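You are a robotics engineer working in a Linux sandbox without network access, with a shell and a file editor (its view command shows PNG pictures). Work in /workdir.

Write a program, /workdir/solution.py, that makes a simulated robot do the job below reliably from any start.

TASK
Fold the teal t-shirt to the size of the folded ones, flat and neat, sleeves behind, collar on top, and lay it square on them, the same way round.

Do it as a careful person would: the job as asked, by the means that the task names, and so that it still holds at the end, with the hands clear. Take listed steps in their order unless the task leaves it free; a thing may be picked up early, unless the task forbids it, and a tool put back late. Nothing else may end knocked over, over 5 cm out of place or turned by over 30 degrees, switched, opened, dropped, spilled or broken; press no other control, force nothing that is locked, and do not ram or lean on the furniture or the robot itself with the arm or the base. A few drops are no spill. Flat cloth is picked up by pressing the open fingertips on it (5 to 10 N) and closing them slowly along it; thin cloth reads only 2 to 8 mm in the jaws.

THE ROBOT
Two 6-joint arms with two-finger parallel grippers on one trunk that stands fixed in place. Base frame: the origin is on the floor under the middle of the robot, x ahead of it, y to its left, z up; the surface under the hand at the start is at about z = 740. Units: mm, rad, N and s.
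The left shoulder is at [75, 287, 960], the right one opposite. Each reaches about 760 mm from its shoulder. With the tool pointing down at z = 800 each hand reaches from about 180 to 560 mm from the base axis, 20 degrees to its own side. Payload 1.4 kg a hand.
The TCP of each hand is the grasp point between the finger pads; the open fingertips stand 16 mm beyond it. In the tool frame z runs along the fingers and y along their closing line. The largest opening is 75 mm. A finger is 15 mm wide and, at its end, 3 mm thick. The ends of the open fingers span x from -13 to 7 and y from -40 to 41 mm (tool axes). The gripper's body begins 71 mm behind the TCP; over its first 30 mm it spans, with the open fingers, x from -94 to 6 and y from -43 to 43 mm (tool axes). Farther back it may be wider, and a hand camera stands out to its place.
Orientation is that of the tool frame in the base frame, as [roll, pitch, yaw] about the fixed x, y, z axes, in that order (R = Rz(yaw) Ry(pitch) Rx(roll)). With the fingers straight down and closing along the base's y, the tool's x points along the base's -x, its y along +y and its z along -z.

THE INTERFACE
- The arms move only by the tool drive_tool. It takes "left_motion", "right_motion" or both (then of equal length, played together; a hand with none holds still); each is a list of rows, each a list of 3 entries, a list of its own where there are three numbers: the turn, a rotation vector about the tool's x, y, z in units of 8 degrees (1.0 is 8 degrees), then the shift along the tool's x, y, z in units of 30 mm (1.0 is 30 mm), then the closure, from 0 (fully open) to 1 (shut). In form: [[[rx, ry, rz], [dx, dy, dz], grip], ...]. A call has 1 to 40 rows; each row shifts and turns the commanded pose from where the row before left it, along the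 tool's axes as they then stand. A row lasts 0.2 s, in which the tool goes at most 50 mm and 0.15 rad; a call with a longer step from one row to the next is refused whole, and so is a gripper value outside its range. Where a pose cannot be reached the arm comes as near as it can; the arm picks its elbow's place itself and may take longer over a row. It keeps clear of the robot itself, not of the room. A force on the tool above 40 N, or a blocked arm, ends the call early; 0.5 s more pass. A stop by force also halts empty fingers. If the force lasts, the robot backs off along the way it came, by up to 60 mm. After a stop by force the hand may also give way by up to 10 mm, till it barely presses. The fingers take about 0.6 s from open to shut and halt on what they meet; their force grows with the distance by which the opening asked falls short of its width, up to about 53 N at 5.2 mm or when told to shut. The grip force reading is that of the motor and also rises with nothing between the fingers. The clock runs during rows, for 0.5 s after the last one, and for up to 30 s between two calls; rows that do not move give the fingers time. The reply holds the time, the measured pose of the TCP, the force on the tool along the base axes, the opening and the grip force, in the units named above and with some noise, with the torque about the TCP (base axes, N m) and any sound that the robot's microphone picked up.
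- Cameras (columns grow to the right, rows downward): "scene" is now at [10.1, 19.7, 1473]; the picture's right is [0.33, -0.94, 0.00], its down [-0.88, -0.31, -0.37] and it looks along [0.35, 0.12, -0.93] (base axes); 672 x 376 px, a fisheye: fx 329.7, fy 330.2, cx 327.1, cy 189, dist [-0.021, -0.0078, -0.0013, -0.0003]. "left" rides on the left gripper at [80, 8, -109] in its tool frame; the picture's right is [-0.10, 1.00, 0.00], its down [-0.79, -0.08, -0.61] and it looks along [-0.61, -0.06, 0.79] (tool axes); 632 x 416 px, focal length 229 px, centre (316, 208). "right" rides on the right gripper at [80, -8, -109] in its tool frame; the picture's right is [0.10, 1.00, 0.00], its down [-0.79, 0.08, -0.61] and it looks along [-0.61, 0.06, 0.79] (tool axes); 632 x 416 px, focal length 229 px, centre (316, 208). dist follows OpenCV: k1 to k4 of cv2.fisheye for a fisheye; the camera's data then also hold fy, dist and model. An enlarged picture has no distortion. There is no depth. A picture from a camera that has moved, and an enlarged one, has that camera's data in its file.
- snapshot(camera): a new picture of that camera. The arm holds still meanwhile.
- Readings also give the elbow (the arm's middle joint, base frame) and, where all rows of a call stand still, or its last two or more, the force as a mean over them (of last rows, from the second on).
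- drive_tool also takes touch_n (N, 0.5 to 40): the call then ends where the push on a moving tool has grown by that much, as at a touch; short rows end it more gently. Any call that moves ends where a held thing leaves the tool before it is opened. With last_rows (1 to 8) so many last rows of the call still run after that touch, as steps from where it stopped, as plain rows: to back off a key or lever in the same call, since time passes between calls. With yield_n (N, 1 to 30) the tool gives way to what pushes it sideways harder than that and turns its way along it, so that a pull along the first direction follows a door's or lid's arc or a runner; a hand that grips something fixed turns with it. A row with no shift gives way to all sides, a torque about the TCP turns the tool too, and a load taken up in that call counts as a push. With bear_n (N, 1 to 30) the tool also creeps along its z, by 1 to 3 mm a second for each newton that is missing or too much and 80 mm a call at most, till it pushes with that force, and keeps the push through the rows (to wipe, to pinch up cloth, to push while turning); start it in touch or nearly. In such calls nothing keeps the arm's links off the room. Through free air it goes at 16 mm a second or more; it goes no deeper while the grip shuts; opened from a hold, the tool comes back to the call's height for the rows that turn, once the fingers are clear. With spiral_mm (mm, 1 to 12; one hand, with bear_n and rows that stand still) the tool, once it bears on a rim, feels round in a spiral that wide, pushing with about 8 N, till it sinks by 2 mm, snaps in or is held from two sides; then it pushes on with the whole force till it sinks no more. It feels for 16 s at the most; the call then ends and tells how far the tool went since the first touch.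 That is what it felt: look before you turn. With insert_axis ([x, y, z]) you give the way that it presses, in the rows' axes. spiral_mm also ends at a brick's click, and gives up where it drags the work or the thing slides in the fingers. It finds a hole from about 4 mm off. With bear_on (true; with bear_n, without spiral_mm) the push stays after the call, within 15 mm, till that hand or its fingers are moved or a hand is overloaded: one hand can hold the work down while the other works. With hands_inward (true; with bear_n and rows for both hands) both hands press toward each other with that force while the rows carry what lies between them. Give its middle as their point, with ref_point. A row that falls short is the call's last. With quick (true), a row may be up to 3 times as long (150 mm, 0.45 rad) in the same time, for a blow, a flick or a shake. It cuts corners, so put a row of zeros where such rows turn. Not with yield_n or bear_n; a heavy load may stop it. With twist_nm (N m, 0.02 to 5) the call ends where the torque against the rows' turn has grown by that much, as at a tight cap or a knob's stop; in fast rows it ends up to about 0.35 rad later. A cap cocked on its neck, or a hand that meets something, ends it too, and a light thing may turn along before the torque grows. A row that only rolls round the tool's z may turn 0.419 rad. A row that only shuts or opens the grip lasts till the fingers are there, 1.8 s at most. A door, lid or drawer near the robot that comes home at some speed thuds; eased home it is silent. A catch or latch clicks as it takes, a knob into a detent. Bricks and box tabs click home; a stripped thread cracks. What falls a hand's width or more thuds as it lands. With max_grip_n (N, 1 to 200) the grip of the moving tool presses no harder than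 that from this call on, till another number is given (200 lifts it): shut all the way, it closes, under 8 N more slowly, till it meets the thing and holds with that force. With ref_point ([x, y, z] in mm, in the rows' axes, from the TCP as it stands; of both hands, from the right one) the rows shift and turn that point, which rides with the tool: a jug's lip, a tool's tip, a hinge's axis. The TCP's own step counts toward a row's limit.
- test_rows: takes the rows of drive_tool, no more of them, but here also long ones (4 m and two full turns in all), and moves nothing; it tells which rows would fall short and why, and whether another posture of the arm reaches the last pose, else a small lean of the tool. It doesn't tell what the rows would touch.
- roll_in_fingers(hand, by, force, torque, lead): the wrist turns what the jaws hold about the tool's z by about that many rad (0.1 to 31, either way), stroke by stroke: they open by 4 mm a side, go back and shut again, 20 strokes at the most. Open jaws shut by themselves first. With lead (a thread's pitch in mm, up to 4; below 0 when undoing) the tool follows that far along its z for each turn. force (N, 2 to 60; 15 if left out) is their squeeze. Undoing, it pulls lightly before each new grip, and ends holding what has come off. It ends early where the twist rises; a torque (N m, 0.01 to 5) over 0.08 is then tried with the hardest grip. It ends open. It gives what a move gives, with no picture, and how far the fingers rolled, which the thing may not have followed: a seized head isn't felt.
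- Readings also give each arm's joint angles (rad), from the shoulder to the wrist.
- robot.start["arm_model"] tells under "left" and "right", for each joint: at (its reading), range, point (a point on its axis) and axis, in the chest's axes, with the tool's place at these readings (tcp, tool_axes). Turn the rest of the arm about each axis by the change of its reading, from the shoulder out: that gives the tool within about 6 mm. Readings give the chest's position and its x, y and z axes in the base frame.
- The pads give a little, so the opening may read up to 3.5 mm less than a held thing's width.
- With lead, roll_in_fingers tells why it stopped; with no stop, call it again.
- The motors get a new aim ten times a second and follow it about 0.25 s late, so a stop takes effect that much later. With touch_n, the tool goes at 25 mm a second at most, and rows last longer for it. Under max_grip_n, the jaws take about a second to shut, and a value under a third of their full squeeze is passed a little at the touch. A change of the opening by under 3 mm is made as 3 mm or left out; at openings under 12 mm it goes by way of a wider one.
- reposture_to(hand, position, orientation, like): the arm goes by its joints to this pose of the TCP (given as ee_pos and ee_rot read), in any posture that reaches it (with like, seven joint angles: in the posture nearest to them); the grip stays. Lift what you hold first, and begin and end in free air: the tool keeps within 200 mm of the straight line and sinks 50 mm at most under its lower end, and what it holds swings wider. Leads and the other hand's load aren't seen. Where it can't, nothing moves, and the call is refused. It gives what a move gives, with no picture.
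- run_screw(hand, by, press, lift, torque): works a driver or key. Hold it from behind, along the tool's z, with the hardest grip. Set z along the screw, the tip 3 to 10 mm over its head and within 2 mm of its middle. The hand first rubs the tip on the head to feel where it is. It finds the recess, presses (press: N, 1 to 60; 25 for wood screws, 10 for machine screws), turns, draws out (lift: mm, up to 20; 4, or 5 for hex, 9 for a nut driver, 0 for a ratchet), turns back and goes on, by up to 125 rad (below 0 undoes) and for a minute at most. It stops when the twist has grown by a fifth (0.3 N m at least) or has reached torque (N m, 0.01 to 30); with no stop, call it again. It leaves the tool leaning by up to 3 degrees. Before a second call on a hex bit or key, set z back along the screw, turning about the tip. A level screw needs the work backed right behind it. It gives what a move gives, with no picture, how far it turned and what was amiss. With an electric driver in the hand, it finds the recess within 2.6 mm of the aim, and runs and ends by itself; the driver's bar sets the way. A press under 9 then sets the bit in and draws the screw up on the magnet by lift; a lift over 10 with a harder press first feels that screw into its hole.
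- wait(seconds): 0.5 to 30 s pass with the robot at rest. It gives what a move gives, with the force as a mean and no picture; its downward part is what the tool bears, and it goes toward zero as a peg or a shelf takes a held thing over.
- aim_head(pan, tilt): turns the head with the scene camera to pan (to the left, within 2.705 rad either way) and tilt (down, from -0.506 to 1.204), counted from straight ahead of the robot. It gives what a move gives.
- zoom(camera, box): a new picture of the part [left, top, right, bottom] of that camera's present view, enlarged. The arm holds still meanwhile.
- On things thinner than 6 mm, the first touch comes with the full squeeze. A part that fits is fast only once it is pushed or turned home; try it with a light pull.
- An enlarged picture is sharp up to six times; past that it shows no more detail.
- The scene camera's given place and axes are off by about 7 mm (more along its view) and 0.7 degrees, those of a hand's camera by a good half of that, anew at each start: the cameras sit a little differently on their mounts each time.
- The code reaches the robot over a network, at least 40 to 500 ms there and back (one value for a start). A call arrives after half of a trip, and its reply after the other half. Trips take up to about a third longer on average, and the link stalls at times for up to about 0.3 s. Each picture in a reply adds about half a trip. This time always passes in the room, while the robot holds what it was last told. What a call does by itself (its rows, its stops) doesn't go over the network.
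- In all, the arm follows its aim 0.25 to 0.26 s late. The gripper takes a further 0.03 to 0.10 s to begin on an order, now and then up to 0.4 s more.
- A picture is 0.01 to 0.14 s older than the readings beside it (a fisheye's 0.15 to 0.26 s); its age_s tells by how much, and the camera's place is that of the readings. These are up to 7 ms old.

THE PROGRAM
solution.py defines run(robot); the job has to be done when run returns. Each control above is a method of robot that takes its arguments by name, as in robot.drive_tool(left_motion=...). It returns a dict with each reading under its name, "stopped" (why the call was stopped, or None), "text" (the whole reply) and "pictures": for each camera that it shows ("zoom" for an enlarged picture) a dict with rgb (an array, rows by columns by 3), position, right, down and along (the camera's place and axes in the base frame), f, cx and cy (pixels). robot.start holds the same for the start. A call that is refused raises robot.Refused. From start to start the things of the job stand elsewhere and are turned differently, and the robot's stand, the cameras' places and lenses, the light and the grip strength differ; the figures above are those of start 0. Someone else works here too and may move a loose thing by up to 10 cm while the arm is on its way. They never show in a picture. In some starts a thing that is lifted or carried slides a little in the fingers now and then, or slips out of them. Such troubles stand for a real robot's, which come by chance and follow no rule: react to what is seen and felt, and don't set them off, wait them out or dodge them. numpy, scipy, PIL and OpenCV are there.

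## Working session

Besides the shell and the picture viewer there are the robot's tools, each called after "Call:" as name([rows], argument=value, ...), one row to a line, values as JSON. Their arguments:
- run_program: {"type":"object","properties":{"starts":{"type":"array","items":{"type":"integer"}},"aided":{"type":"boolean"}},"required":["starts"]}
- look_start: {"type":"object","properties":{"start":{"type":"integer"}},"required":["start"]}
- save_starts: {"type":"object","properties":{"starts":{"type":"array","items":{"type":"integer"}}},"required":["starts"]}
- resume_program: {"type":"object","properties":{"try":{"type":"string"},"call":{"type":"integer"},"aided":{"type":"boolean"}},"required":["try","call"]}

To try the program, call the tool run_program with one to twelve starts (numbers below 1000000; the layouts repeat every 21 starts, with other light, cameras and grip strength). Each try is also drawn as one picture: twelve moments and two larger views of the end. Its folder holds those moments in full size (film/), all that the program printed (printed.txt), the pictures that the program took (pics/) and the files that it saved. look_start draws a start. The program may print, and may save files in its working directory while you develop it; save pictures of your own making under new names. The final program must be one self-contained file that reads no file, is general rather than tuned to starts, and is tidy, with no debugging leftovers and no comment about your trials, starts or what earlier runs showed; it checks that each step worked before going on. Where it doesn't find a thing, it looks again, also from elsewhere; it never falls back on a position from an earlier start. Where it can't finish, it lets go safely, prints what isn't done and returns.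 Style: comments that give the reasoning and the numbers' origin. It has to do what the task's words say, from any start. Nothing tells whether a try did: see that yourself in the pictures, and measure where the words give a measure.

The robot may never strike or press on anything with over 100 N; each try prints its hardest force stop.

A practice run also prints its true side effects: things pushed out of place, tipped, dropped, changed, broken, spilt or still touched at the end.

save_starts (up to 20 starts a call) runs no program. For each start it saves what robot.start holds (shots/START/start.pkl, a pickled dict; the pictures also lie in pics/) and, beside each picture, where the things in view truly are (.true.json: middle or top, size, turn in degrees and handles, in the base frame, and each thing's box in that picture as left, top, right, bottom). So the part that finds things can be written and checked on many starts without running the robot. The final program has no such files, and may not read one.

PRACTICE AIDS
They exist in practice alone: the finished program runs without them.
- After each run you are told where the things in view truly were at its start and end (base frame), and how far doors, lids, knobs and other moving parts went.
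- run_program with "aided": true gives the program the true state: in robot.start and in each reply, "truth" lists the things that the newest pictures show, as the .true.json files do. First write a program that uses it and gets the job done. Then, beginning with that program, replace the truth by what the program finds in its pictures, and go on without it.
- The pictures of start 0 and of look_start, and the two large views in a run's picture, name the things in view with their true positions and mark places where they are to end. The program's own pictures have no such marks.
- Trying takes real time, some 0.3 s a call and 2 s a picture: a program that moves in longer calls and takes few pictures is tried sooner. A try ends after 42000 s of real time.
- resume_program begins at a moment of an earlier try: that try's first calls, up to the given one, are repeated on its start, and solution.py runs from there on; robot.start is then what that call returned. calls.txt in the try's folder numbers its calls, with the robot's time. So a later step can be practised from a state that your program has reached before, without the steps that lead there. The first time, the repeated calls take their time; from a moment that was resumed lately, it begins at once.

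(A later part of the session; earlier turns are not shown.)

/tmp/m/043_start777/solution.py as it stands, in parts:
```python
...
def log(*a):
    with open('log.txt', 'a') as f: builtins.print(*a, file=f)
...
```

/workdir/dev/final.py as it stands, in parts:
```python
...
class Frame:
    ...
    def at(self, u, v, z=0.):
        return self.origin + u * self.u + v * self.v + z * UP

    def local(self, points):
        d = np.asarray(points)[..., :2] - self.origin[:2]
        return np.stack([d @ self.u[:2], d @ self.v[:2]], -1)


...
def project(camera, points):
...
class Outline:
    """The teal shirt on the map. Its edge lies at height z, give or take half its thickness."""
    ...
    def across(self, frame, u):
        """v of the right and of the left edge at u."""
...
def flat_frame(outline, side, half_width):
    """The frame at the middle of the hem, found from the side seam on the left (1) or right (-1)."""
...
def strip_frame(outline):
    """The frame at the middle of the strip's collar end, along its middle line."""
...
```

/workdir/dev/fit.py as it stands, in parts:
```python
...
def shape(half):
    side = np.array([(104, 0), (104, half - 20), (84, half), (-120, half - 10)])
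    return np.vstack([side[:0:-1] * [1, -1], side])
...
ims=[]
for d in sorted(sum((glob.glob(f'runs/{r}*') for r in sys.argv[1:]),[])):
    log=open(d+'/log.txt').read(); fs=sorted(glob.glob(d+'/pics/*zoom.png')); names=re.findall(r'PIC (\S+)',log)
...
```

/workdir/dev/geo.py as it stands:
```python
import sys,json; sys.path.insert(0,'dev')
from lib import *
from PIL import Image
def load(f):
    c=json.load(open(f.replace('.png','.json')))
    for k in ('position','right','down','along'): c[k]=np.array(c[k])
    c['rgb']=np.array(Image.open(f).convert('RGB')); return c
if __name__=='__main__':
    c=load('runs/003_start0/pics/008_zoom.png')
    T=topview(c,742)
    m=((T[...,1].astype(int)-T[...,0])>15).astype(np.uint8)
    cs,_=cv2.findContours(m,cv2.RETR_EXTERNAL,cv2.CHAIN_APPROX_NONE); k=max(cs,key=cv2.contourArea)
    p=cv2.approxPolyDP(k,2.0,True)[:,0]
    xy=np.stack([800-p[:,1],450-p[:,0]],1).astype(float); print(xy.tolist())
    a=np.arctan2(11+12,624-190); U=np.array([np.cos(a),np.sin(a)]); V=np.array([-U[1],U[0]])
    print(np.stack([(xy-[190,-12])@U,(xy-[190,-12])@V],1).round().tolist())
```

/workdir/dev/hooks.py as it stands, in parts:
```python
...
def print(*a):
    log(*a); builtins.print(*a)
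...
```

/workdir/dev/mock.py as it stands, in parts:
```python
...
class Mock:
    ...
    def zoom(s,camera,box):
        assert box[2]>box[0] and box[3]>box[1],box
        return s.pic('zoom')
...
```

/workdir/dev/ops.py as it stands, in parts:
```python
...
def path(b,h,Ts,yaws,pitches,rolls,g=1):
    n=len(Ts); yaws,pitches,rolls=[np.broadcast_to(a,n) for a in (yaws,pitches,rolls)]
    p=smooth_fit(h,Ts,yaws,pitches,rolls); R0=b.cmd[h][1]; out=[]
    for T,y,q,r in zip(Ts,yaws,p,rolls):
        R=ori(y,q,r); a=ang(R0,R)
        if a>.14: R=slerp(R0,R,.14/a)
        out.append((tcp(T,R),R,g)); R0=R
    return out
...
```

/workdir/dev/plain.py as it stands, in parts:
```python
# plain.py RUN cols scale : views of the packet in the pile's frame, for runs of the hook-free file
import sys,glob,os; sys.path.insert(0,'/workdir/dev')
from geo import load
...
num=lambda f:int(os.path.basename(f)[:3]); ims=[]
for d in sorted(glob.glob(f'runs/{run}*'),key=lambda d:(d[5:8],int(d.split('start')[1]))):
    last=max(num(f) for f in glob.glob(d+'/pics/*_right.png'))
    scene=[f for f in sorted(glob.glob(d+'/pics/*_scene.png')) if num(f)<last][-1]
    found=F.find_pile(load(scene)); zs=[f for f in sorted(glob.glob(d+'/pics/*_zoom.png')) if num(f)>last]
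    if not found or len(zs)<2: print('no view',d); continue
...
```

Call:
run_program(starts=[874,862,865,867,868,869,871,873,875,877,879,881])

```text
start 874: the program ran to its end; ended at 211 s after 102 calls; force stops 0; side effects: none; picture: runs/046_start874/film.png
truly, at the start (base frame, mm): teal t-shirt middle [421.0, 100.0, 742.0], its own corners (two of the hem, then the upper outer ends) [[199.0, -78.0, 742.0], [181.0, 255.0, 742.0], [523.0, 359.0, 743.0], [549.0, -146.0, 743.0]], the middle of its top edge [624.0, 111.0, 742.0], 100% lying open; folded white t-shirt middle [276.0, -231.0, 771.0], turned -88.0 degrees; folded yellow t-shirt middle [286.0, -227.0, 750.0], turned -91.0 degrees
truly, at the end (base frame, mm): teal t-shirt middle [293.0, -233.0, 797.0], its own corners (two of the hem, then the upper outer ends) [[393.0, -181.0, 787.0], [382.0, -250.0, 796.0], [342.0, -185.0, 803.0], [334.0, -287.0, 803.0]], the middle of its top edge [393.0, -232.0, 784.0], 25% lying open; folded white t-shirt middle [301.0, -234.0, 771.0], turned -85.0 degrees; folded yellow t-shirt middle [312.0, -227.0, 750.0], turned -88.0 degrees
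Folded to [231. 177.] mm on a pile of [228. 188.] mm; near, right, far and left edge stand out by [-4. -7.  7. -5.] mm.
Done.

start 862: the program ran to its end; ended at 206 s after 94 calls; force stops 0; side effects: none; picture: runs/046_start862/film.png
truly, at the start (base frame, mm): teal t-shirt middle [421.0, 50.0, 742.0], its own corners (two of the hem, then the upper outer ends) [[199.0, -128.0, 742.0], [181.0, 204.0, 742.0], [523.0, 308.0, 743.0], [549.0, -196.0, 743.0]], the middle of its top edge [624.0, 61.0, 742.0], 100% lying open; folded white t-shirt middle [288.0, -291.0, 771.0], turned -93.0 degrees; folded yellow t-shirt middle [298.0, -290.0, 750.0], turned -95.0 degrees
truly, at the end (base frame, mm): teal t-shirt middle [303.0, -287.0, 801.0], its own corners (two of the hem, then the upper outer ends) [[349.0, -274.0, 795.0], [380.0, -268.0, 784.0], [377.0, -223.0, 783.0], [355.0, -346.0, 802.0]], the middle of its top edge [421.0, -301.0, 779.0], 25% lying open; folded white t-shirt middle [305.0, -290.0, 771.0], turned -93.0 degrees; folded yellow t-shirt middle [314.0, -289.0, 750.0], turned -95.0 degrees
Folded to [224. 173.] mm on a pile of [225. 183.] mm; near, right, far and left edge stand out by [-11.  -4.  10.  -5.] mm.
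Done.

start 865: the program ran to its end; ended at 208 s after 100 calls; force stops 0; side effects: none; picture: runs/046_start865/film.png
truly, at the start (base frame, mm): teal t-shirt middle [501.0, 118.0, 742.0], its own corners (two of the hem, then the upper outer ends) [[291.0, -75.0, 742.0], [252.0, 256.0, 742.0], [586.0, 382.0, 743.0], [644.0, -119.0, 743.0]], the middle of its top edge [702.0, 142.0, 742.0], 100% lying open; folded white t-shirt middle [415.0, -307.0, 771.0], turned -93.0 degrees; folded yellow t-shirt middle [425.0, -307.0, 750.0], turned -96.0 degrees
truly, at the end (base frame, mm): teal t-shirt middle [403.0, -307.0, 797.0], its own corners (two of the hem, then the upper outer ends) [[483.0, -304.0, 788.0], [507.0, -379.0, 784.0], [448.0, -285.0, 791.0], [434.0, -366.0, 796.0]], the middle of its top edge [517.0, -300.0, 783.0], 26% lying open; folded white t-shirt middle [417.0, -307.0, 771.0], turned -93.0 degrees; folded yellow t-shirt middle [427.0, -307.0, 750.0], turned -96.0 degrees
Folded to [227. 178.] mm on a pile of [228. 188.] mm; near, right, far and left edge stand out by [-3. -2.  2. -8.] mm.
Done.

start 867: the program ran to its end; ended at 240 s after 94 calls; force stops 0; side effects: none; picture: runs/046_start867/film.png
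truly, at the start (base frame, mm): teal t-shirt middle [421.0, 0.0, 742.0], its own corners (two of the hem, then the upper outer ends) [[199.0, -178.0, 742.0], [181.0, 154.0, 742.0], [523.0, 258.0, 743.0], [549.0, -246.0, 743.0]], the middle of its top edge [624.0, 11.0, 742.0], 100% lying open; folded white t-shirt middle [353.0, -408.0, 771.0], turned -105.0 degrees; folded yellow t-shirt middle [362.0, -408.0, 750.0], turned -107.0 degrees
truly, at the end (base frame, mm): teal t-shirt middle [327.0, -401.0, 795.0], its own corners (two of the hem, then the upper outer ends) [[450.0, -376.0, 791.0], [420.0, -446.0, 796.0], [378.0, -367.0, 796.0], [350.0, -459.0, 796.0]], the middle of its top edge [433.0, -428.0, 791.0], 27% lying open; folded white t-shirt middle [340.0, -407.0, 771.0], turned -102.0 degrees; folded yellow t-shirt middle [350.0, -409.0, 750.0], turned -105.0 degrees
Folded to [231. 199.] mm on a pile of [225. 185.] mm; near, right, far and left edge stand out by [-0.  3.  6. 12.] mm.
Done.

start 868: the program ran to its end; ended at 226 s after 97 calls; force stops 0; side effects: none; picture: runs/046_start868/film.png
truly, at the start (base frame, mm): teal t-shirt middle [527.0, 133.0, 742.0], its own corners (two of the hem, then the upper outer ends) [[305.0, -46.0, 742.0], [287.0, 287.0, 742.0], [628.0, 391.0, 743.0], [655.0, -113.0, 743.0]], the middle of its top edge [730.0, 143.0, 742.0], 100% lying open; folded white t-shirt middle [458.0, -290.0, 771.0], turned -103.0 degrees; folded yellow t-shirt middle [468.0, -291.0, 750.0], turned -105.0 degrees
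truly, at the end (base frame, mm): teal t-shirt middle [436.0, -287.0, 795.0], its own corners (two of the hem, then the upper outer ends) [[516.0, -252.0, 793.0], [512.0, -288.0, 793.0], [501.0, -238.0, 797.0], [484.0, -331.0, 797.0]], the middle of its top edge [557.0, -288.0, 783.0], 27% lying open; folded white t-shirt middle [463.0, -292.0, 771.0], turned -101.0 degrees; folded yellow t-shirt middle [473.0, -295.0, 750.0], turned -104.0 degrees
Folded to [232. 187.] mm on a pile of [221. 183.] mm; near, right, far and left edge stand out by [ 8. -5.  3.  9.] mm.
Done.

start 869: the program ran to its end; ended at 192 s after 102 calls; force stops 0; side effects: none; picture: runs/046_start869/film.png
truly, at the start (base frame, mm): teal t-shirt middle [521.0, 50.0, 742.0], its own corners (two of the hem, then the upper outer ends) [[299.0, -128.0, 742.0], [281.0, 204.0, 742.0], [623.0, 308.0, 743.0], [649.0, -196.0, 743.0]], the middle of its top edge [724.0, 61.0, 742.0], 100% lying open; folded white t-shirt middle [477.0, -333.0, 771.0], turned -72.0 degrees; folded yellow t-shirt middle [487.0, -323.0, 750.0], turned -75.0 degrees
truly, at the end (base frame, mm): teal t-shirt middle [485.0, -341.0, 794.0], its own corners (two of the hem, then the upper outer ends) [[573.0, -289.0, 790.0], [584.0, -369.0, 783.0], [536.0, -272.0, 792.0], [539.0, -386.0, 801.0]], the middle of its top edge [601.0, -326.0, 783.0], 27% lying open; folded white t-shirt middle [490.0, -335.0, 771.0], turned -82.0 degrees; folded yellow t-shirt middle [502.0, -325.0, 750.0], turned -85.0 degrees
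Folded to [235. 186.] mm on a pile of [226. 186.] mm; near, right, far and left edge stand out by [ 0.  7.  9. -7.] mm.
Done.

start 871: the program ran to its end; ended at 223 s after 104 calls; force stops 0; side effects: none; picture: runs/046_start871/film.png
truly, at the start (base frame, mm): teal t-shirt middle [506.0, 126.0, 742.0], its own corners (two of the hem, then the upper outer ends) [[300.0, -72.0, 742.0], [253.0, 258.0, 742.0], [584.0, 392.0, 743.0], [655.0, -108.0, 743.0]], the middle of its top edge [707.0, 154.0, 742.0], 100% lying open; folded white t-shirt middle [467.0, -352.0, 771.0], turned -88.0 degrees; folded yellow t-shirt middle [477.0, -348.0, 750.0], turned -91.0 degrees
truly, at the end (base frame, mm): teal t-shirt middle [451.0, -360.0, 796.0], its own corners (two of the hem, then the upper outer ends) [[538.0, -342.0, 788.0], [535.0, -398.0, 786.0], [515.0, -315.0, 797.0], [508.0, -395.0, 802.0]], the middle of its top edge [567.0, -351.0, 783.0], 28% lying open; folded white t-shirt middle [463.0, -357.0, 771.0], turned -87.0 degrees; folded yellow t-shirt middle [474.0, -352.0, 750.0], turned -90.0 degrees
Folded to [227. 190.] mm on a pile of [222. 185.] mm; near, right, far and left edge stand out by [ 3.  6.  1. -1.] mm.
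Done.

start 873: the program ran to its end; ended at 199 s after 90 calls; force stops 0; side effects: none; picture: runs/046_start873/film.png
truly, at the start (base frame, mm): teal t-shirt middle [421.0, 50.0, 742.0], its own corners (two of the hem, then the upper outer ends) [[199.0, -128.0, 742.0], [181.0, 205.0, 742.0], [523.0, 309.0, 743.0], [549.0, -196.0, 743.0]], the middle of its top edge [624.0, 61.0, 742.0], 100% lying open; folded white t-shirt middle [409.0, -367.0, 771.0], turned -81.0 degrees; folded yellow t-shirt middle [420.0, -356.0, 750.0], turned -84.0 degrees
truly, at the end (base frame, mm): teal t-shirt middle [403.0, -376.0, 794.0], its own corners (two of the hem, then the upper outer ends) [[498.0, -293.0, 787.0], [526.0, -432.0, 792.0], [449.0, -344.0, 787.0], [458.0, -394.0, 791.0]], the middle of its top edge [506.0, -348.0, 788.0], 28% lying open; folded white t-shirt middle [413.0, -376.0, 771.0], turned -77.0 degrees; folded yellow t-shirt middle [423.0, -364.0, 750.0], turned -79.0 degrees
Folded to [228. 226.] mm on a pile of [229. 191.] mm; near, right, far and left edge stand out by [-2. 16.  1. 20.] mm.
Not done: the shirt isn't within 25 mm of the pile's size.

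start 875: the program ran to its end; ended at 229 s after 94 calls; force stops 0; side effects: none; picture: runs/046_start875/film.png
truly, at the start (base frame, mm): teal t-shirt middle [412.0, 53.0, 742.0], its own corners (two of the hem, then the upper outer ends) [[183.0, -117.0, 742.0], [178.0, 216.0, 742.0], [523.0, 307.0, 743.0], [530.0, -198.0, 743.0]], the middle of its top edge [615.0, 56.0, 742.0], 100% lying open; folded white t-shirt middle [304.0, -371.0, 771.0], turned -102.0 degrees; folded yellow t-shirt middle [314.0, -373.0, 750.0], turned -105.0 degrees
truly, at the end (base frame, mm): teal t-shirt middle [307.0, -388.0, 797.0], its own corners (two of the hem, then the upper outer ends) [[399.0, -344.0, 787.0], [411.0, -408.0, 787.0], [354.0, -378.0, 789.0], [341.0, -452.0, 803.0]], the middle of its top edge [417.0, -408.0, 786.0], 27% lying open; folded white t-shirt middle [316.0, -387.0, 771.0], turned -97.0 degrees; folded yellow t-shirt middle [326.0, -392.0, 750.0], turned -100.0 degrees
Folded to [229. 205.] mm on a pile of [228. 188.] mm; near, right, far and left edge stand out by [-5.  1.  6. 16.] mm.
Done.

start 877: the program ran to its end; ended at 237 s after 104 calls; force stops 0; side effects: none; picture: runs/046_start877/film.png
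truly, at the start (base frame, mm): teal t-shirt middle [471.0, 0.0, 742.0], its own corners (two of the hem, then the upper outer ends) [[249.0, -178.0, 742.0], [231.0, 154.0, 742.0], [573.0, 258.0, 743.0], [599.0, -246.0, 743.0]], the middle of its top edge [674.0, 11.0, 742.0], 100% lying open; folded white t-shirt middle [381.0, -400.0, 771.0], turned -85.0 degrees; folded yellow t-shirt middle [393.0, -392.0, 750.0], turned -87.0 degrees
truly, at the end (base frame, mm): teal t-shirt middle [366.0, -398.0, 795.0], its own corners (two of the hem, then the upper outer ends) [[480.0, -343.0, 791.0], [473.0, -432.0, 788.0], [417.0, -358.0, 795.0], [402.0, -452.0, 797.0]], the middle of its top edge [474.0, -387.0, 793.0], 26% lying open; folded white t-shirt middle [379.0, -406.0, 771.0], turned -88.0 degrees; folded yellow t-shirt middle [390.0, -401.0, 750.0], turned -90.0 degrees
Folded to [231. 191.] mm on a pile of [227. 187.] mm; near, right, far and left edge stand out by [-1. -3.  5.  7.] mm.
Done.

start 879: the program ran to its end; ended at 215 s after 102 calls; force stops 0; side effects: none; picture: runs/046_start879/film.png
truly, at the start (base frame, mm): teal t-shirt middle [421.0, 0.0, 742.0], its own corners (two of the hem, then the upper outer ends) [[199.0, -178.0, 742.0], [181.0, 154.0, 742.0], [523.0, 258.0, 743.0], [549.0, -246.0, 743.0]], the middle of its top edge [624.0, 11.0, 742.0], 100% lying open; folded white t-shirt middle [287.0, -370.0, 771.0], turned -94.0 degrees; folded yellow t-shirt middle [297.0, -371.0, 750.0], turned -97.0 degrees
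truly, at the end (base frame, mm): teal t-shirt middle [314.0, -359.0, 794.0], its own corners (two of the hem, then the upper outer ends) [[408.0, -313.0, 786.0], [419.0, -397.0, 785.0], [368.0, -344.0, 787.0], [384.0, -390.0, 797.0]], the middle of its top edge [423.0, -386.0, 785.0], 28% lying open; folded white t-shirt middle [326.0, -361.0, 771.0], turned -97.0 degrees; folded yellow t-shirt middle [336.0, -365.0, 750.0], turned -100.0 degrees
Folded to [230. 208.] mm on a pile of [227. 187.] mm; near, right, far and left edge stand out by [ 4.  3. -1. 18.] mm.
Done.

start 881: the program ran to its end; ended at 204 s after 101 calls; force stops 0; side effects: none; picture: runs/046_start881/film.png
truly, at the start (base frame, mm): teal t-shirt middle [463.0, 42.0, 742.0], its own corners (two of the hem, then the upper outer ends) [[241.0, -137.0, 742.0], [223.0, 196.0, 742.0], [564.0, 301.0, 743.0], [592.0, -203.0, 743.0]], the middle of its top edge [666.0, 54.0, 742.0], 100% lying open; folded white t-shirt middle [341.0, -385.0, 771.0], turned -108.0 degrees; folded yellow t-shirt middle [350.0, -384.0, 750.0], turned -110.0 degrees
truly, at the end (base frame, mm): teal t-shirt middle [317.0, -372.0, 797.0], its own corners (two of the hem, then the upper outer ends) [[410.0, -368.0, 787.0], [414.0, -438.0, 788.0], [367.0, -384.0, 797.0], [362.0, -420.0, 798.0]], the middle of its top edge [424.0, -386.0, 788.0], 26% lying open; folded white t-shirt middle [330.0, -381.0, 771.0], turned -102.0 degrees; folded yellow t-shirt middle [340.0, -383.0, 750.0], turned -105.0 degrees
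Folded to [227. 178.] mm on a pile of [227. 186.] mm; near, right, far and left edge stand out by [  3. -11.  -3.   2.] mm.
Done.
```

```bash
cd /workdir; python3 dev/plain.py 046 6 1.1
```

```text
(726, 1914, 3)
```

View /workdir/pics/sheet.png

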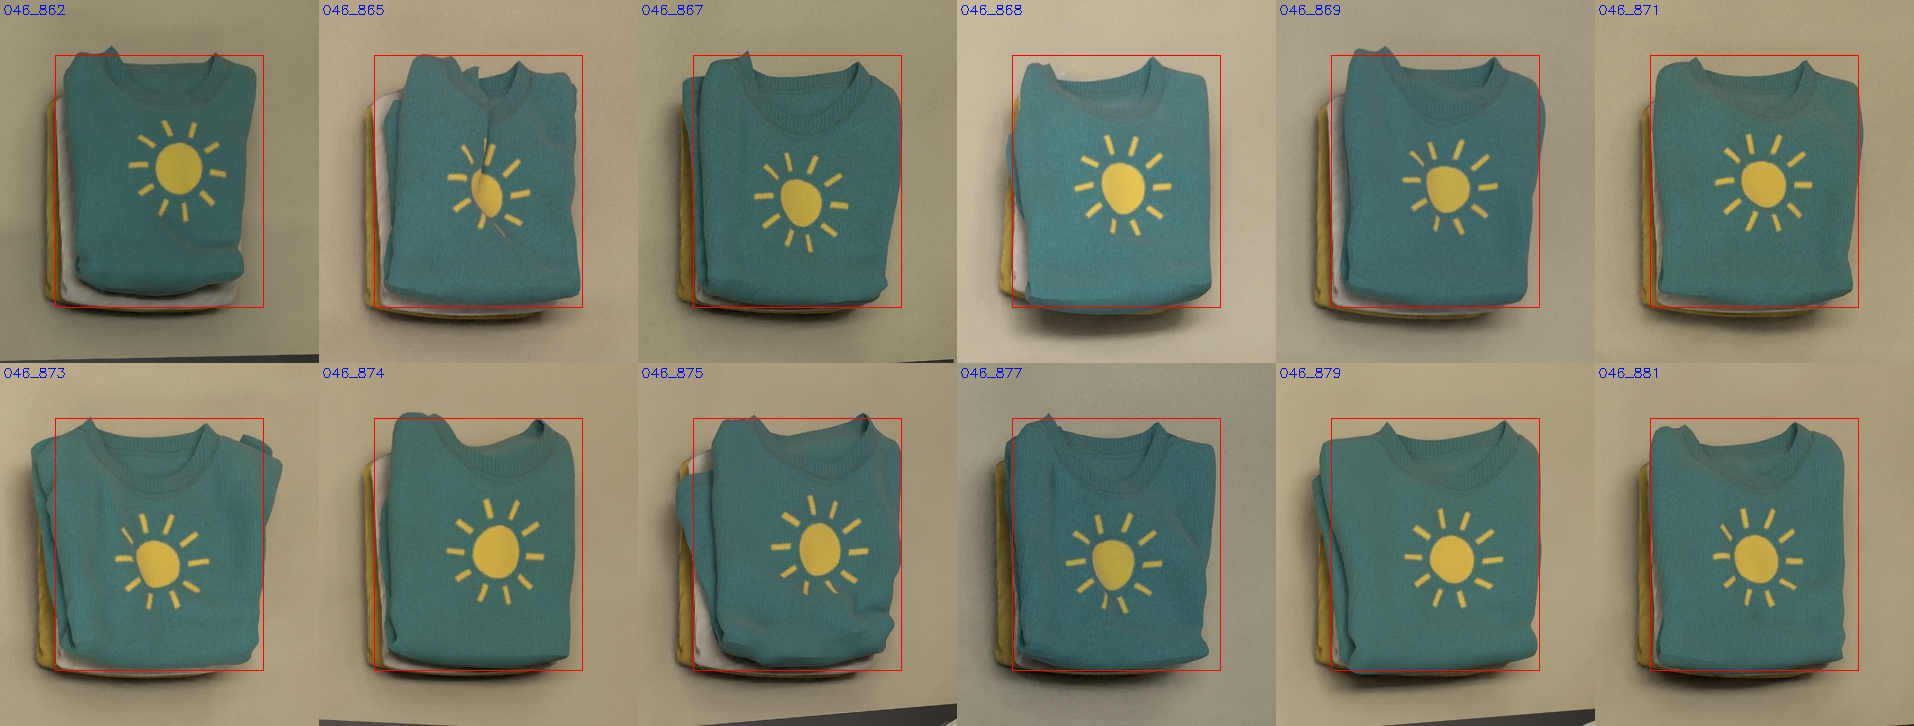

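```bash
cd /workdir && cat > dev/strips.py <<'EOF'
# strips.py RUN cols scale [starts]: half-folded shirt and strip, from the pictures alone
import sys,glob,os; sys.path.insert(0,'/workdir/dev')
from geo import load
import final as F, numpy as np, cv2
run,cols,sc=sys.argv[1],int(sys.argv[2]),float(sys.argv[3]); only=sys.argv[4].split(',') if len(sys.argv)>4 else None
num=lambda f:int(os.path.basename(f)[:3]); ims=[]
def view(c,fr,z,us,vs,tag):
    u,v=np.meshgrid(np.arange(us[0],us[1],-1/sc),np.arange(vs[0],vs[1],-1/sc),indexing='ij')
    uv=F.project(c,fr.at(0,0,z)+u[...,None]*fr.u+v[...,None]*fr.v).astype(np.float32)
    im=cv2.remap(c['rgb'],uv[...,0],uv[...,1],cv2.INTER_LINEAR); im=np.ascontiguousarray((255*(im/255.)**.75).astype(np.uint8))
    cv2.putText(im,tag,(3,14),0,.45,(0,0,255),1); return im
for d in sorted(glob.glob(f'runs/{run}*'),key=lambda d:(d[5:8],int(d.split('start')[1]))):
    if only and d.split('start')[1] not in only: continue
    hands=sorted(num(f) for f in glob.glob(d+'/pics/*_right.png')); zs=sorted(glob.glob(d+'/pics/*_zoom.png'))
    strip=[f for f in zs if num(f)<hands[-1]][-1]; half=[f for f in zs if num(f)<hands[-2]][-1]
    c=load(half); o=F.Outline(c,745,6); fr=F.flat_frame(o,1,165); cr=[-o.across(fr,u)[0] for u in (45,200,380)]
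    a=view(c,fr,745,(480,-20),(270,-120),d[5:].replace('start',''))
    c=load(strip); o=F.Outline(c,747,10); fr2=F.strip_frame(o); w=[np.ptp(o.across(fr2,-u)) for u in (400,320,240,120,60)]
    print(d[5:],'ang %.1f'%fr.angle,'crease',np.round(cr),'| strip ang %.1f'%fr2.angle,'w',np.round(w),'sun',fr2.local(o.sun).round())
    ims.append(np.hstack([a,view(c,fr2,747,(25,-475),(120,-120),'')[:a.shape[0]]]))
while len(ims)%cols: ims.append(ims[0]*0)
S=np.vstack([np.hstack(ims[i:i+cols]) for i in range(0,len(ims),cols)]); cv2.imwrite('pics/sheet.png',S[...,::-1]); print(S.shape)
EOF
python3 dev/strips.py 046 4 0.75
```

```text
046_start862 ang 2.2 crease [80. 79. 80.] | strip ang 9.7 w [137. 144. 148. 160. 166.] sun [[-130.  -10.]]
046_start865 ang 5.7 crease [68. 73. 79.] | strip ang 4.3 w [178. 172. 170. 167. 163.] sun [[-136.   -5.]]
046_start867 ang 1.8 crease [71. 73. 76.] | strip ang 6.3 w [175. 172. 173. 173. 170.] sun [[-138.   -0.]]
046_start868 ang 0.8 crease [72. 72. 68.] | strip ang 3.3 w [164. 162. 162. 161. 158.] sun [[-127.   -6.]]
046_start869 ang 2.2 crease [70. 71. 68.] | strip ang 7.6 w [168. 167. 167. 164. 159.] sun [[-127.   -8.]]
046_start871 ang 8.7 crease [66. 76. 76.] | strip ang 0.3 w [169. 170. 170. 167. 168.] sun [[-125.   -8.]]
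046_start873 ang 3.1 crease [71. 74. 77.] | strip ang 5.5 w [180. 183. 182. 175. 168.] sun [[-139.    2.]]
046_start874 ang 2.4 crease [78. 79. 83.] | strip ang 5.3 w [164. 164. 167. 170. 165.] sun [[-136.  -11.]]
046_start875 ang 1.2 crease [73. 83. 81.] | strip ang 5.0 w [158. 167. 169. 173. 167.] sun [[-137.   -7.]]
046_start877 ang 2.7 crease [72. 72. 76.] | strip ang 4.1 w [177. 174. 172. 169. 165.] sun [[-137.   -0.]]
046_start879 ang 3.5 crease [74. 76. 80.] | strip ang 5.6 w [172. 172. 168. 169. 164.] sun [[-134.   -7.]]
046_start881 ang 3.0 crease [67. 77. 85.] | strip ang 3.3 w [179. 175. 175. 170. 166.] sun [[-133.   -6.]]
(1125, 1892, 3)
```

View /workdir/pics/sheet.png

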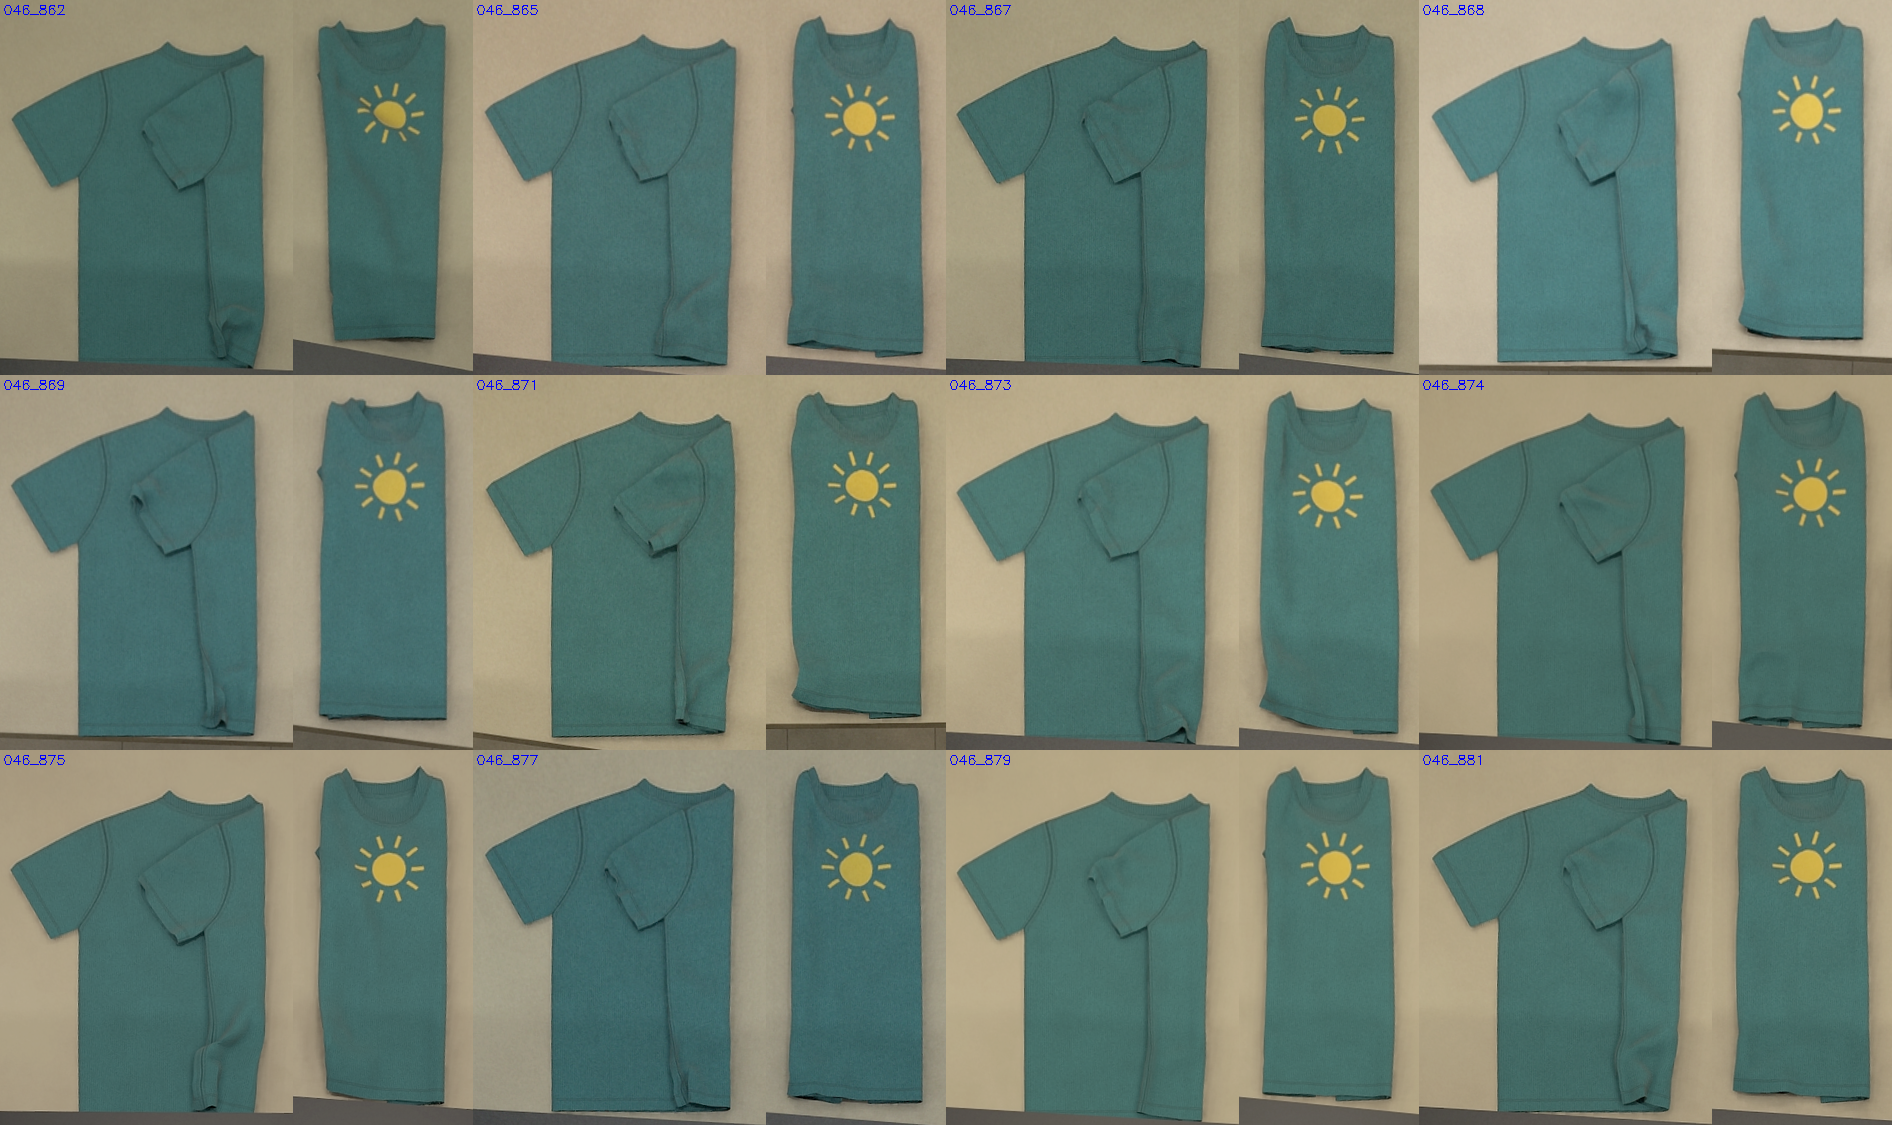

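```bash
cd /workdir && ls runs/046_start865 runs/046_start865/film; sed -n '60,100p' runs/046_start865/calls.txt | cut -c1-260
```

```text
runs/046_start865:
calls.txt
film
film.png
pics
printed.txt
solution.py

runs/046_start865/film:
00_0s.png
01_11s.png
02_24s.png
03_48s.png
04_67s.png
05_80s.png
06_102s.png
07_123s.png
08_136s.png
09_157s.png
10_177s.png
11_208s.png
60 127.4 s drive_tool
61 129.3 s drive_tool
62 131.1 s drive_tool
63 132.3 s drive_tool
64 135.4 s drive_tool
65 135.6 s snapshot
66 135.8 s snapshot
67 136.1 s zoom
68 141.8 s drive_tool
69 141.9 s snapshot
70 142.2 s snapshot
71 143.6 s drive_tool
72 144.4 s drive_tool
73 146.2 s drive_tool
74 156.9 s drive_tool
75 158.2 s drive_tool
76 160.4 s drive_tool
77 162.5 s drive_tool
78 164.3 s drive_tool
79 166.2 s drive_tool
80 168.0 s drive_tool
81 170.1 s drive_tool
82 171.0 s drive_tool
83 172.9 s drive_tool
84 174.7 s drive_tool
85 176.7 s drive_tool
86 178.5 s drive_tool
87 178.6 s zoom
88 180.1 s drive_tool
89 181.6 s drive_tool
90 183.4 s drive_tool
91 188.2 s drive_tool
92 188.4 s zoom
93 188.7 s zoom
94 194.0 s drive_tool
95 195.4 s drive_tool
96 198.1 s drive_tool
97 201.7 s drive_tool
98 203.6 s drive_tool
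99 208.2 s drive_tool
100 208.3 s zoom
```

```bash
cd /workdir; ls dev
```

```text
al.py
aligntest.py
att.py
att2.py
att3.py
base.py
base_F1.py
base_F2.py
coll.py
coll2.py
crop.py
ends.py
exp_aim.py
final.py
final_039.py
final_040.py
final_042.py
final_043.py
final_044.py
final_045.py
final_046.py
fit.py
geo.py
held.py
hooks.py
job.py
job_019.py
job_024.py
job_F1.py
job_F2.py
kin.py
lay.py
lib.py
mk.sh
mock.py
old
ops.py
over.py
packets.py
plain.py
regtest.py
resume.py
score.py
sheet.py
slips.py
spheres.npy
stage.py
strips.py
sub.py
tops.py
x1.py
x10.py
x11.py
x12.py
x13.py
x2.py
x3.py
x4.py
x5.py
x6.py
x7.py
x8.py
x9.py
```

```bash
cd /workdir && cat dev/resume.py; cat dev/stage.py; nproc; ls runs | tail -40 | tr '\n' ' '; ls runs | grep -v "_start" | head; for s in 873 875; do grep -n snapshot -A2 runs/046_start$s/calls.txt | tail -12 | tr '\n' ' '; echo; done
```

```text
def restore(robot, folder, n):
    import re
    j = Job(robot); a = j.arms
    log = open(f'/workdir/runs/{folder}/log.txt').read()
    line = re.search(rf'\[{n} t=\d+\] PINCH.*', log); before = log[:line.start()]
    for h in HANDS:
        m = re.search(rf'\| {h[0]} ([-\d,]+) a([-\d,]+)', line.group(0))
        tip, R = a.reading(h)
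        a.bias[h] = (np.array(eval(m[1])) - tip, attitude(*eval(m[2])) @ R.T); a.opening[h] = 0.
    m = re.findall(r'  pile \[(.*?)\] (\S+)', before)[-1]
    j.pile = Frame([float(x) for x in m[0].split()], float(m[1]))
    j.scene = a.call('snapshot', camera='scene')['pictures']['scene']
    return j


def view(j, tag):
    a = j.arms; print('PIC', tag); a.show(tag)
    mid = (a.actual('left')[0] + a.actual('right')[0]) / 2
    uv = project(j.scene, [mid + (x, y, z) for x in (-70, 70) for y in (-150, 150) for z in (10, -250)])
    a.call('zoom', camera='scene', box=[int(k) for k in (*np.maximum(uv.min(0), 0), *np.minimum(uv.max(0), [671, 375]))])


def inside(j, tag):
    a = j.arms
    T = {t['name']: t for t in (lambda T: T['things'] if isinstance(T, dict) else T)(a.call('snapshot', camera='scene').get('truth') or [])}.get('teal t-shirt')
    if not T: return
    L, R = a.actual('left')[0], a.actual('right')[0]; mid = (L + R) / 2
    f = Frame(mid, np.degrees(np.arctan2(R[0] - L[0], L[1] - R[1])))
    g = lambda p: np.array([*f.local(np.array(p)), p[2] - mid[2]]).round()
    print('IN', tag, 'neck', g(T['neck']), 'hem', *map(g, T['own_corners'][:2]), 'sleeves', *map(g, T['own_corners'][2:]))
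import sys,glob,os,re; sys.path.insert(0,'dev')
from geo import load,project
import numpy as np, cv2
# usage: stage.py run cols scale tags z half : crops of the zooms that the log marks 'PIC tag n'
run,cols,sc=sys.argv[1],int(sys.argv[2]),float(sys.argv[3]); tags=sys.argv[4].split(','); z=float(sys.argv[5]); hx,hy=eval(sys.argv[6])
ims=[]
for d in sorted(glob.glob(f'runs/{run}*'),key=lambda d:(d[5:8],int(d.split('start')[1]))):
    fs=sorted(glob.glob(d+'/pics/*zoom.png')); names=re.findall(r'PIC (\S+)',open(d+'/log.txt').read())
    for t in tags:
        t,_,i=t.partition(':'); ks=[k for k,n in enumerate(names) if n==t and k<len(fs)]
        if not ks or (i not in ('','*') and not -len(ks)<=int(i)<len(ks)): continue
        for w in (ks if i=='*' else [ks[int(i or -1)]]):
            c=load(fs[w])
            def tv(x0,x1,y0,y1,sc):
                X,Y=np.meshgrid(np.arange(x1,x0,-1/sc),np.arange(y1,y0,-1/sc),indexing='ij')
                uv=project(c,np.stack([X,Y,X*0+z],-1)).astype(np.float32)
                return cv2.remap(c['rgb'],uv[...,0],uv[...,1],cv2.INTER_LINEAR),X,Y
            im,X,Y=tv(150,800,-750,500,.3); m=im[...,1].astype(int)+im[...,2]>2.4*im[...,0]+10
            if not m.any(): continue
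            x,y=round(np.percentile(X[m],[1,99]).mean()),round(np.percentile(Y[m],[1,99]).mean()); g=np.percentile(im[m][:,1],70)
            im=tv(x-hx,x+hx,y-hy,y+hy,sc)[0][:int(2*hx*sc)-1,:int(2*hy*sc)-1]; im=np.ascontiguousarray((255*(im/255.)**(np.log(.55)/np.log(g/255))).astype(np.uint8))
            cv2.putText(im,d[5:].replace('start','')+' '+t+os.path.basename(fs[w])[:3],(3,14),0,.45,(255,0,0),1); ims.append(im)
while len(ims)%cols: ims.append(ims[0]*0)
S=np.vstack([np.hstack(ims[i:i+cols]) for i in range(0,len(ims),cols)]); cv2.imwrite('pics/sheet.png',S[...,::-1]); print(S.shape)
2
043_start792 043_start793 043_start796 043_start797 044_start801 044_start804 044_start806 044_start809 044_start810 044_start812 044_start820 044_start824 044_start828 044_start832 044_start836 044_start837 045_start840 045_start841 045_start842 045_start843 045_start845 045_start849 045_start851 045_start853 045_start855 045_start857 045_start858 045_start859 046_start862 046_start865 046_start867 046_start868 046_start869 046_start871 046_start873 046_start874 046_start875 046_start877 046_start879 046_start881 47:47 113.5 s snapshot 48-48 113.8 s zoom 49-49 116.6 s drive_tool -- 55:55 126.7 s snapshot 56:56 127.1 s snapshot 57-57 127.5 s zoom 58-58 133.1 s drive_tool 59:59 133.3 s snapshot 60:60 133.7 s snapshot 61-61 135.2 s drive_tool 62-62 136.1 s drive_tool 
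49:49 118.4 s snapshot 50-50 119.0 s zoom 51-51 121.8 s drive_tool -- 57:57 132.4 s snapshot 58:58 133.0 s snapshot 59-59 133.5 s zoom 60-60 139.4 s drive_tool 61:61 139.7 s snapshot 62:62 140.2 s snapshot 63-63 141.8 s drive_tool 64-64 142.9 s drive_tool 
```

```bash
cd /workdir && cat > dev/hang.py <<'EOF'
# hang.py RUN cols : the hooks' pictures of the hanging shirt, and the packet
import sys,glob,re,cv2,numpy as np
run,cols=sys.argv[1],int(sys.argv[2]); tags=sys.argv[3].split(',') if len(sys.argv)>3 else ['on_hold','align','faults']; H=int(sys.argv[4]) if len(sys.argv)>4 else 270
ims=[]
for d in sorted(sum((glob.glob(f'runs/{r}*') for r in run.split(',')),[]),key=lambda d:(d[5:8],int(d.split('start')[1]))):
    fs=sorted(glob.glob(d+'/pics/*zoom.png')); names=re.findall(r'PIC (\S+)',open(d+'/log.txt').read())
    for f,n in zip(fs,names):
        if n in tags:
            im=cv2.imread(f); h,w=im.shape[:2]; s=H/max(h,w); im=cv2.resize(im,(int(w*s),int(h*s)),interpolation=cv2.INTER_AREA)
            c=np.zeros((H,H,3),np.uint8); c[:im.shape[0],:im.shape[1]]=(255*(im/255.)**.65).astype(np.uint8)
            cv2.putText(c,d[5:].replace('start',''),(3,14),0,.45,(0,0,255),1); ims.append(c)
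while len(ims)%cols: ims.append(ims[0]*0)
S=np.vstack([np.hstack(ims[i:i+cols]) for i in range(0,len(ims),cols)]); cv2.imwrite('pics/sheet.png',S); print(S.shape)
EOF
python3 dev/hang.py 045 6 on_hold 320
```

```text
(1280, 1920, 3)
```

View /workdir/pics/sheet.png

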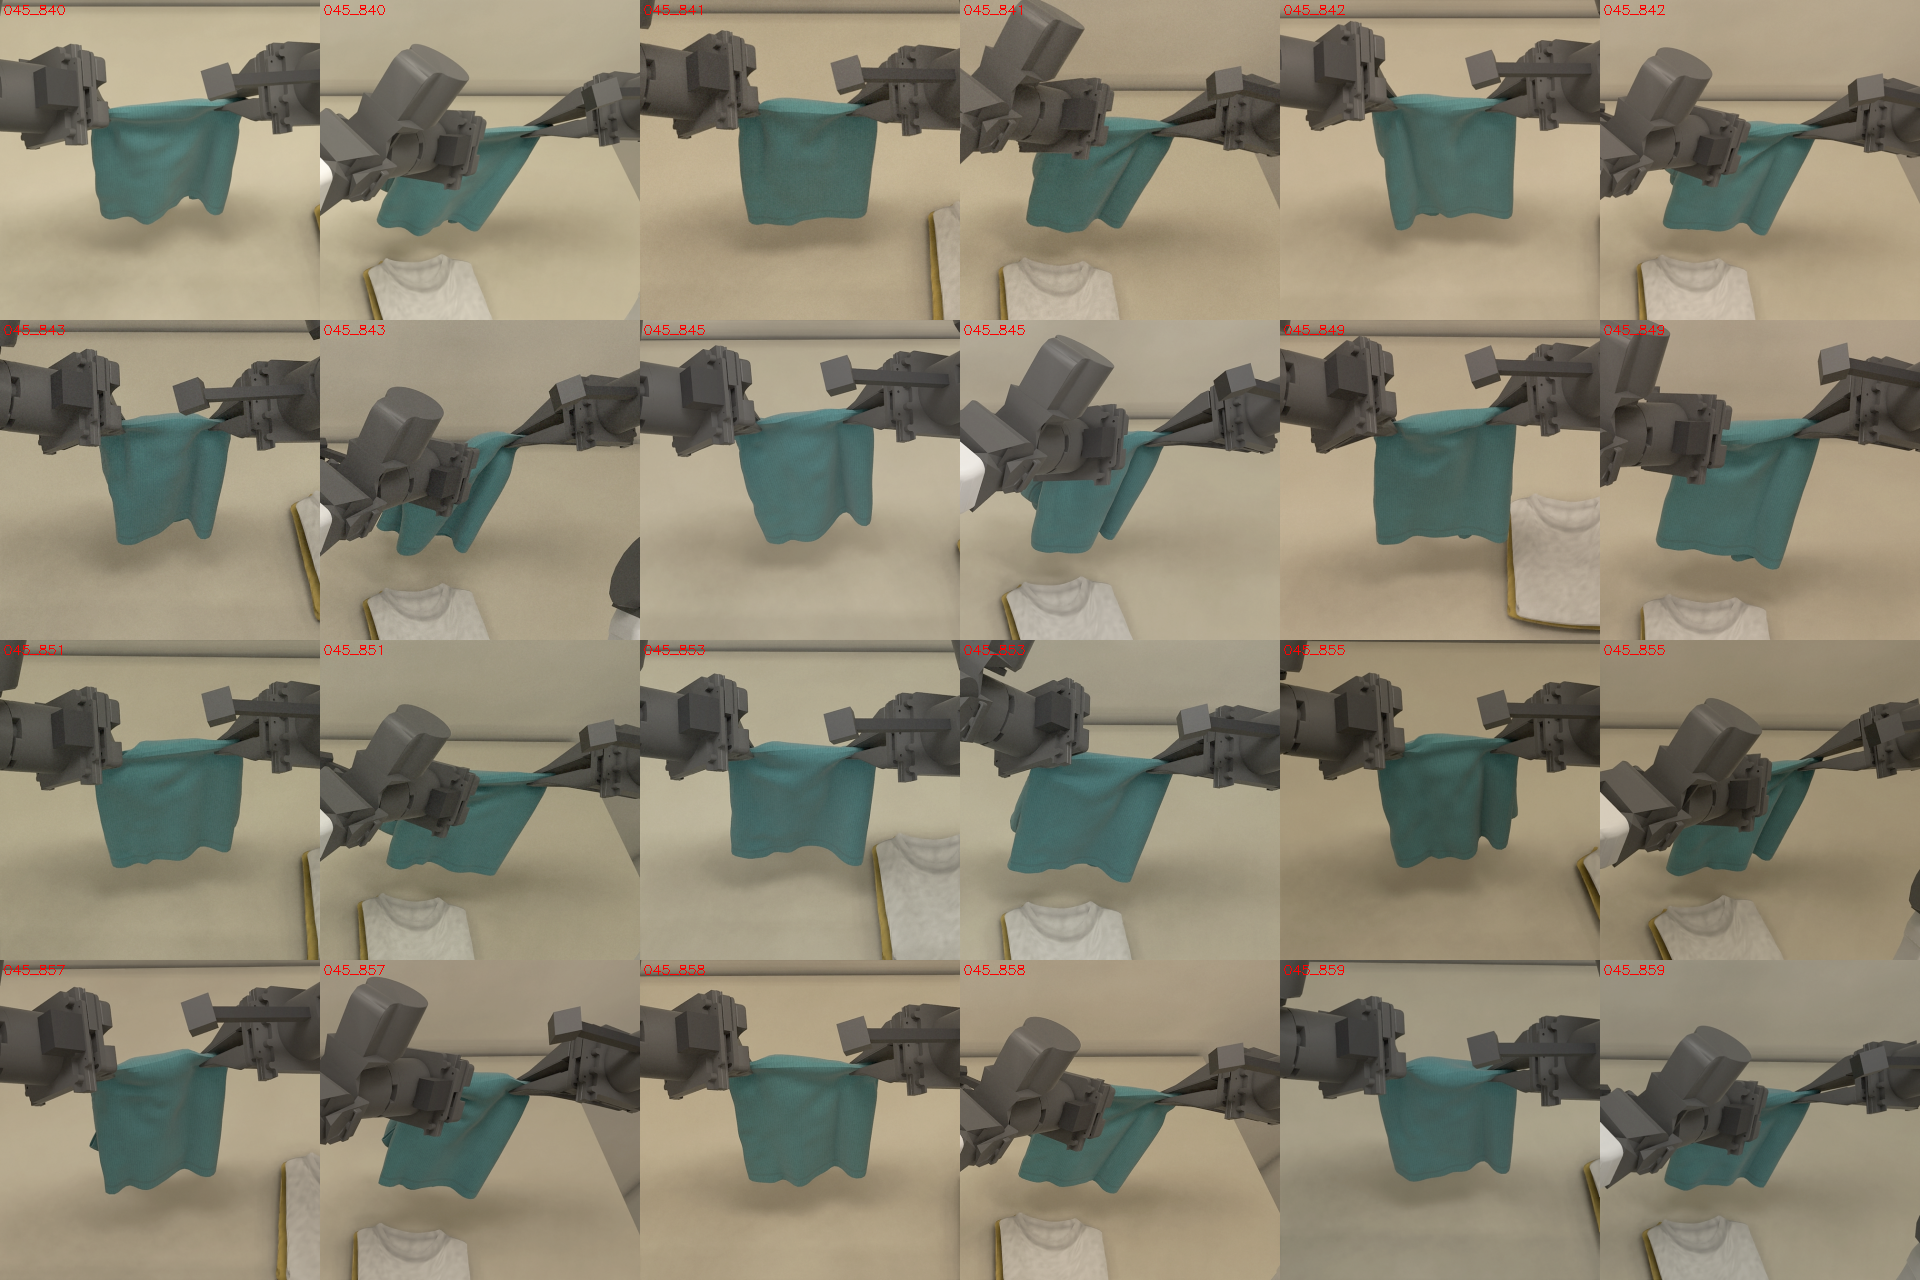

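```bash
cd /workdir && python3 dev/plain.py 046 6 1.1 0
```

```text
(726, 1914, 3)
```

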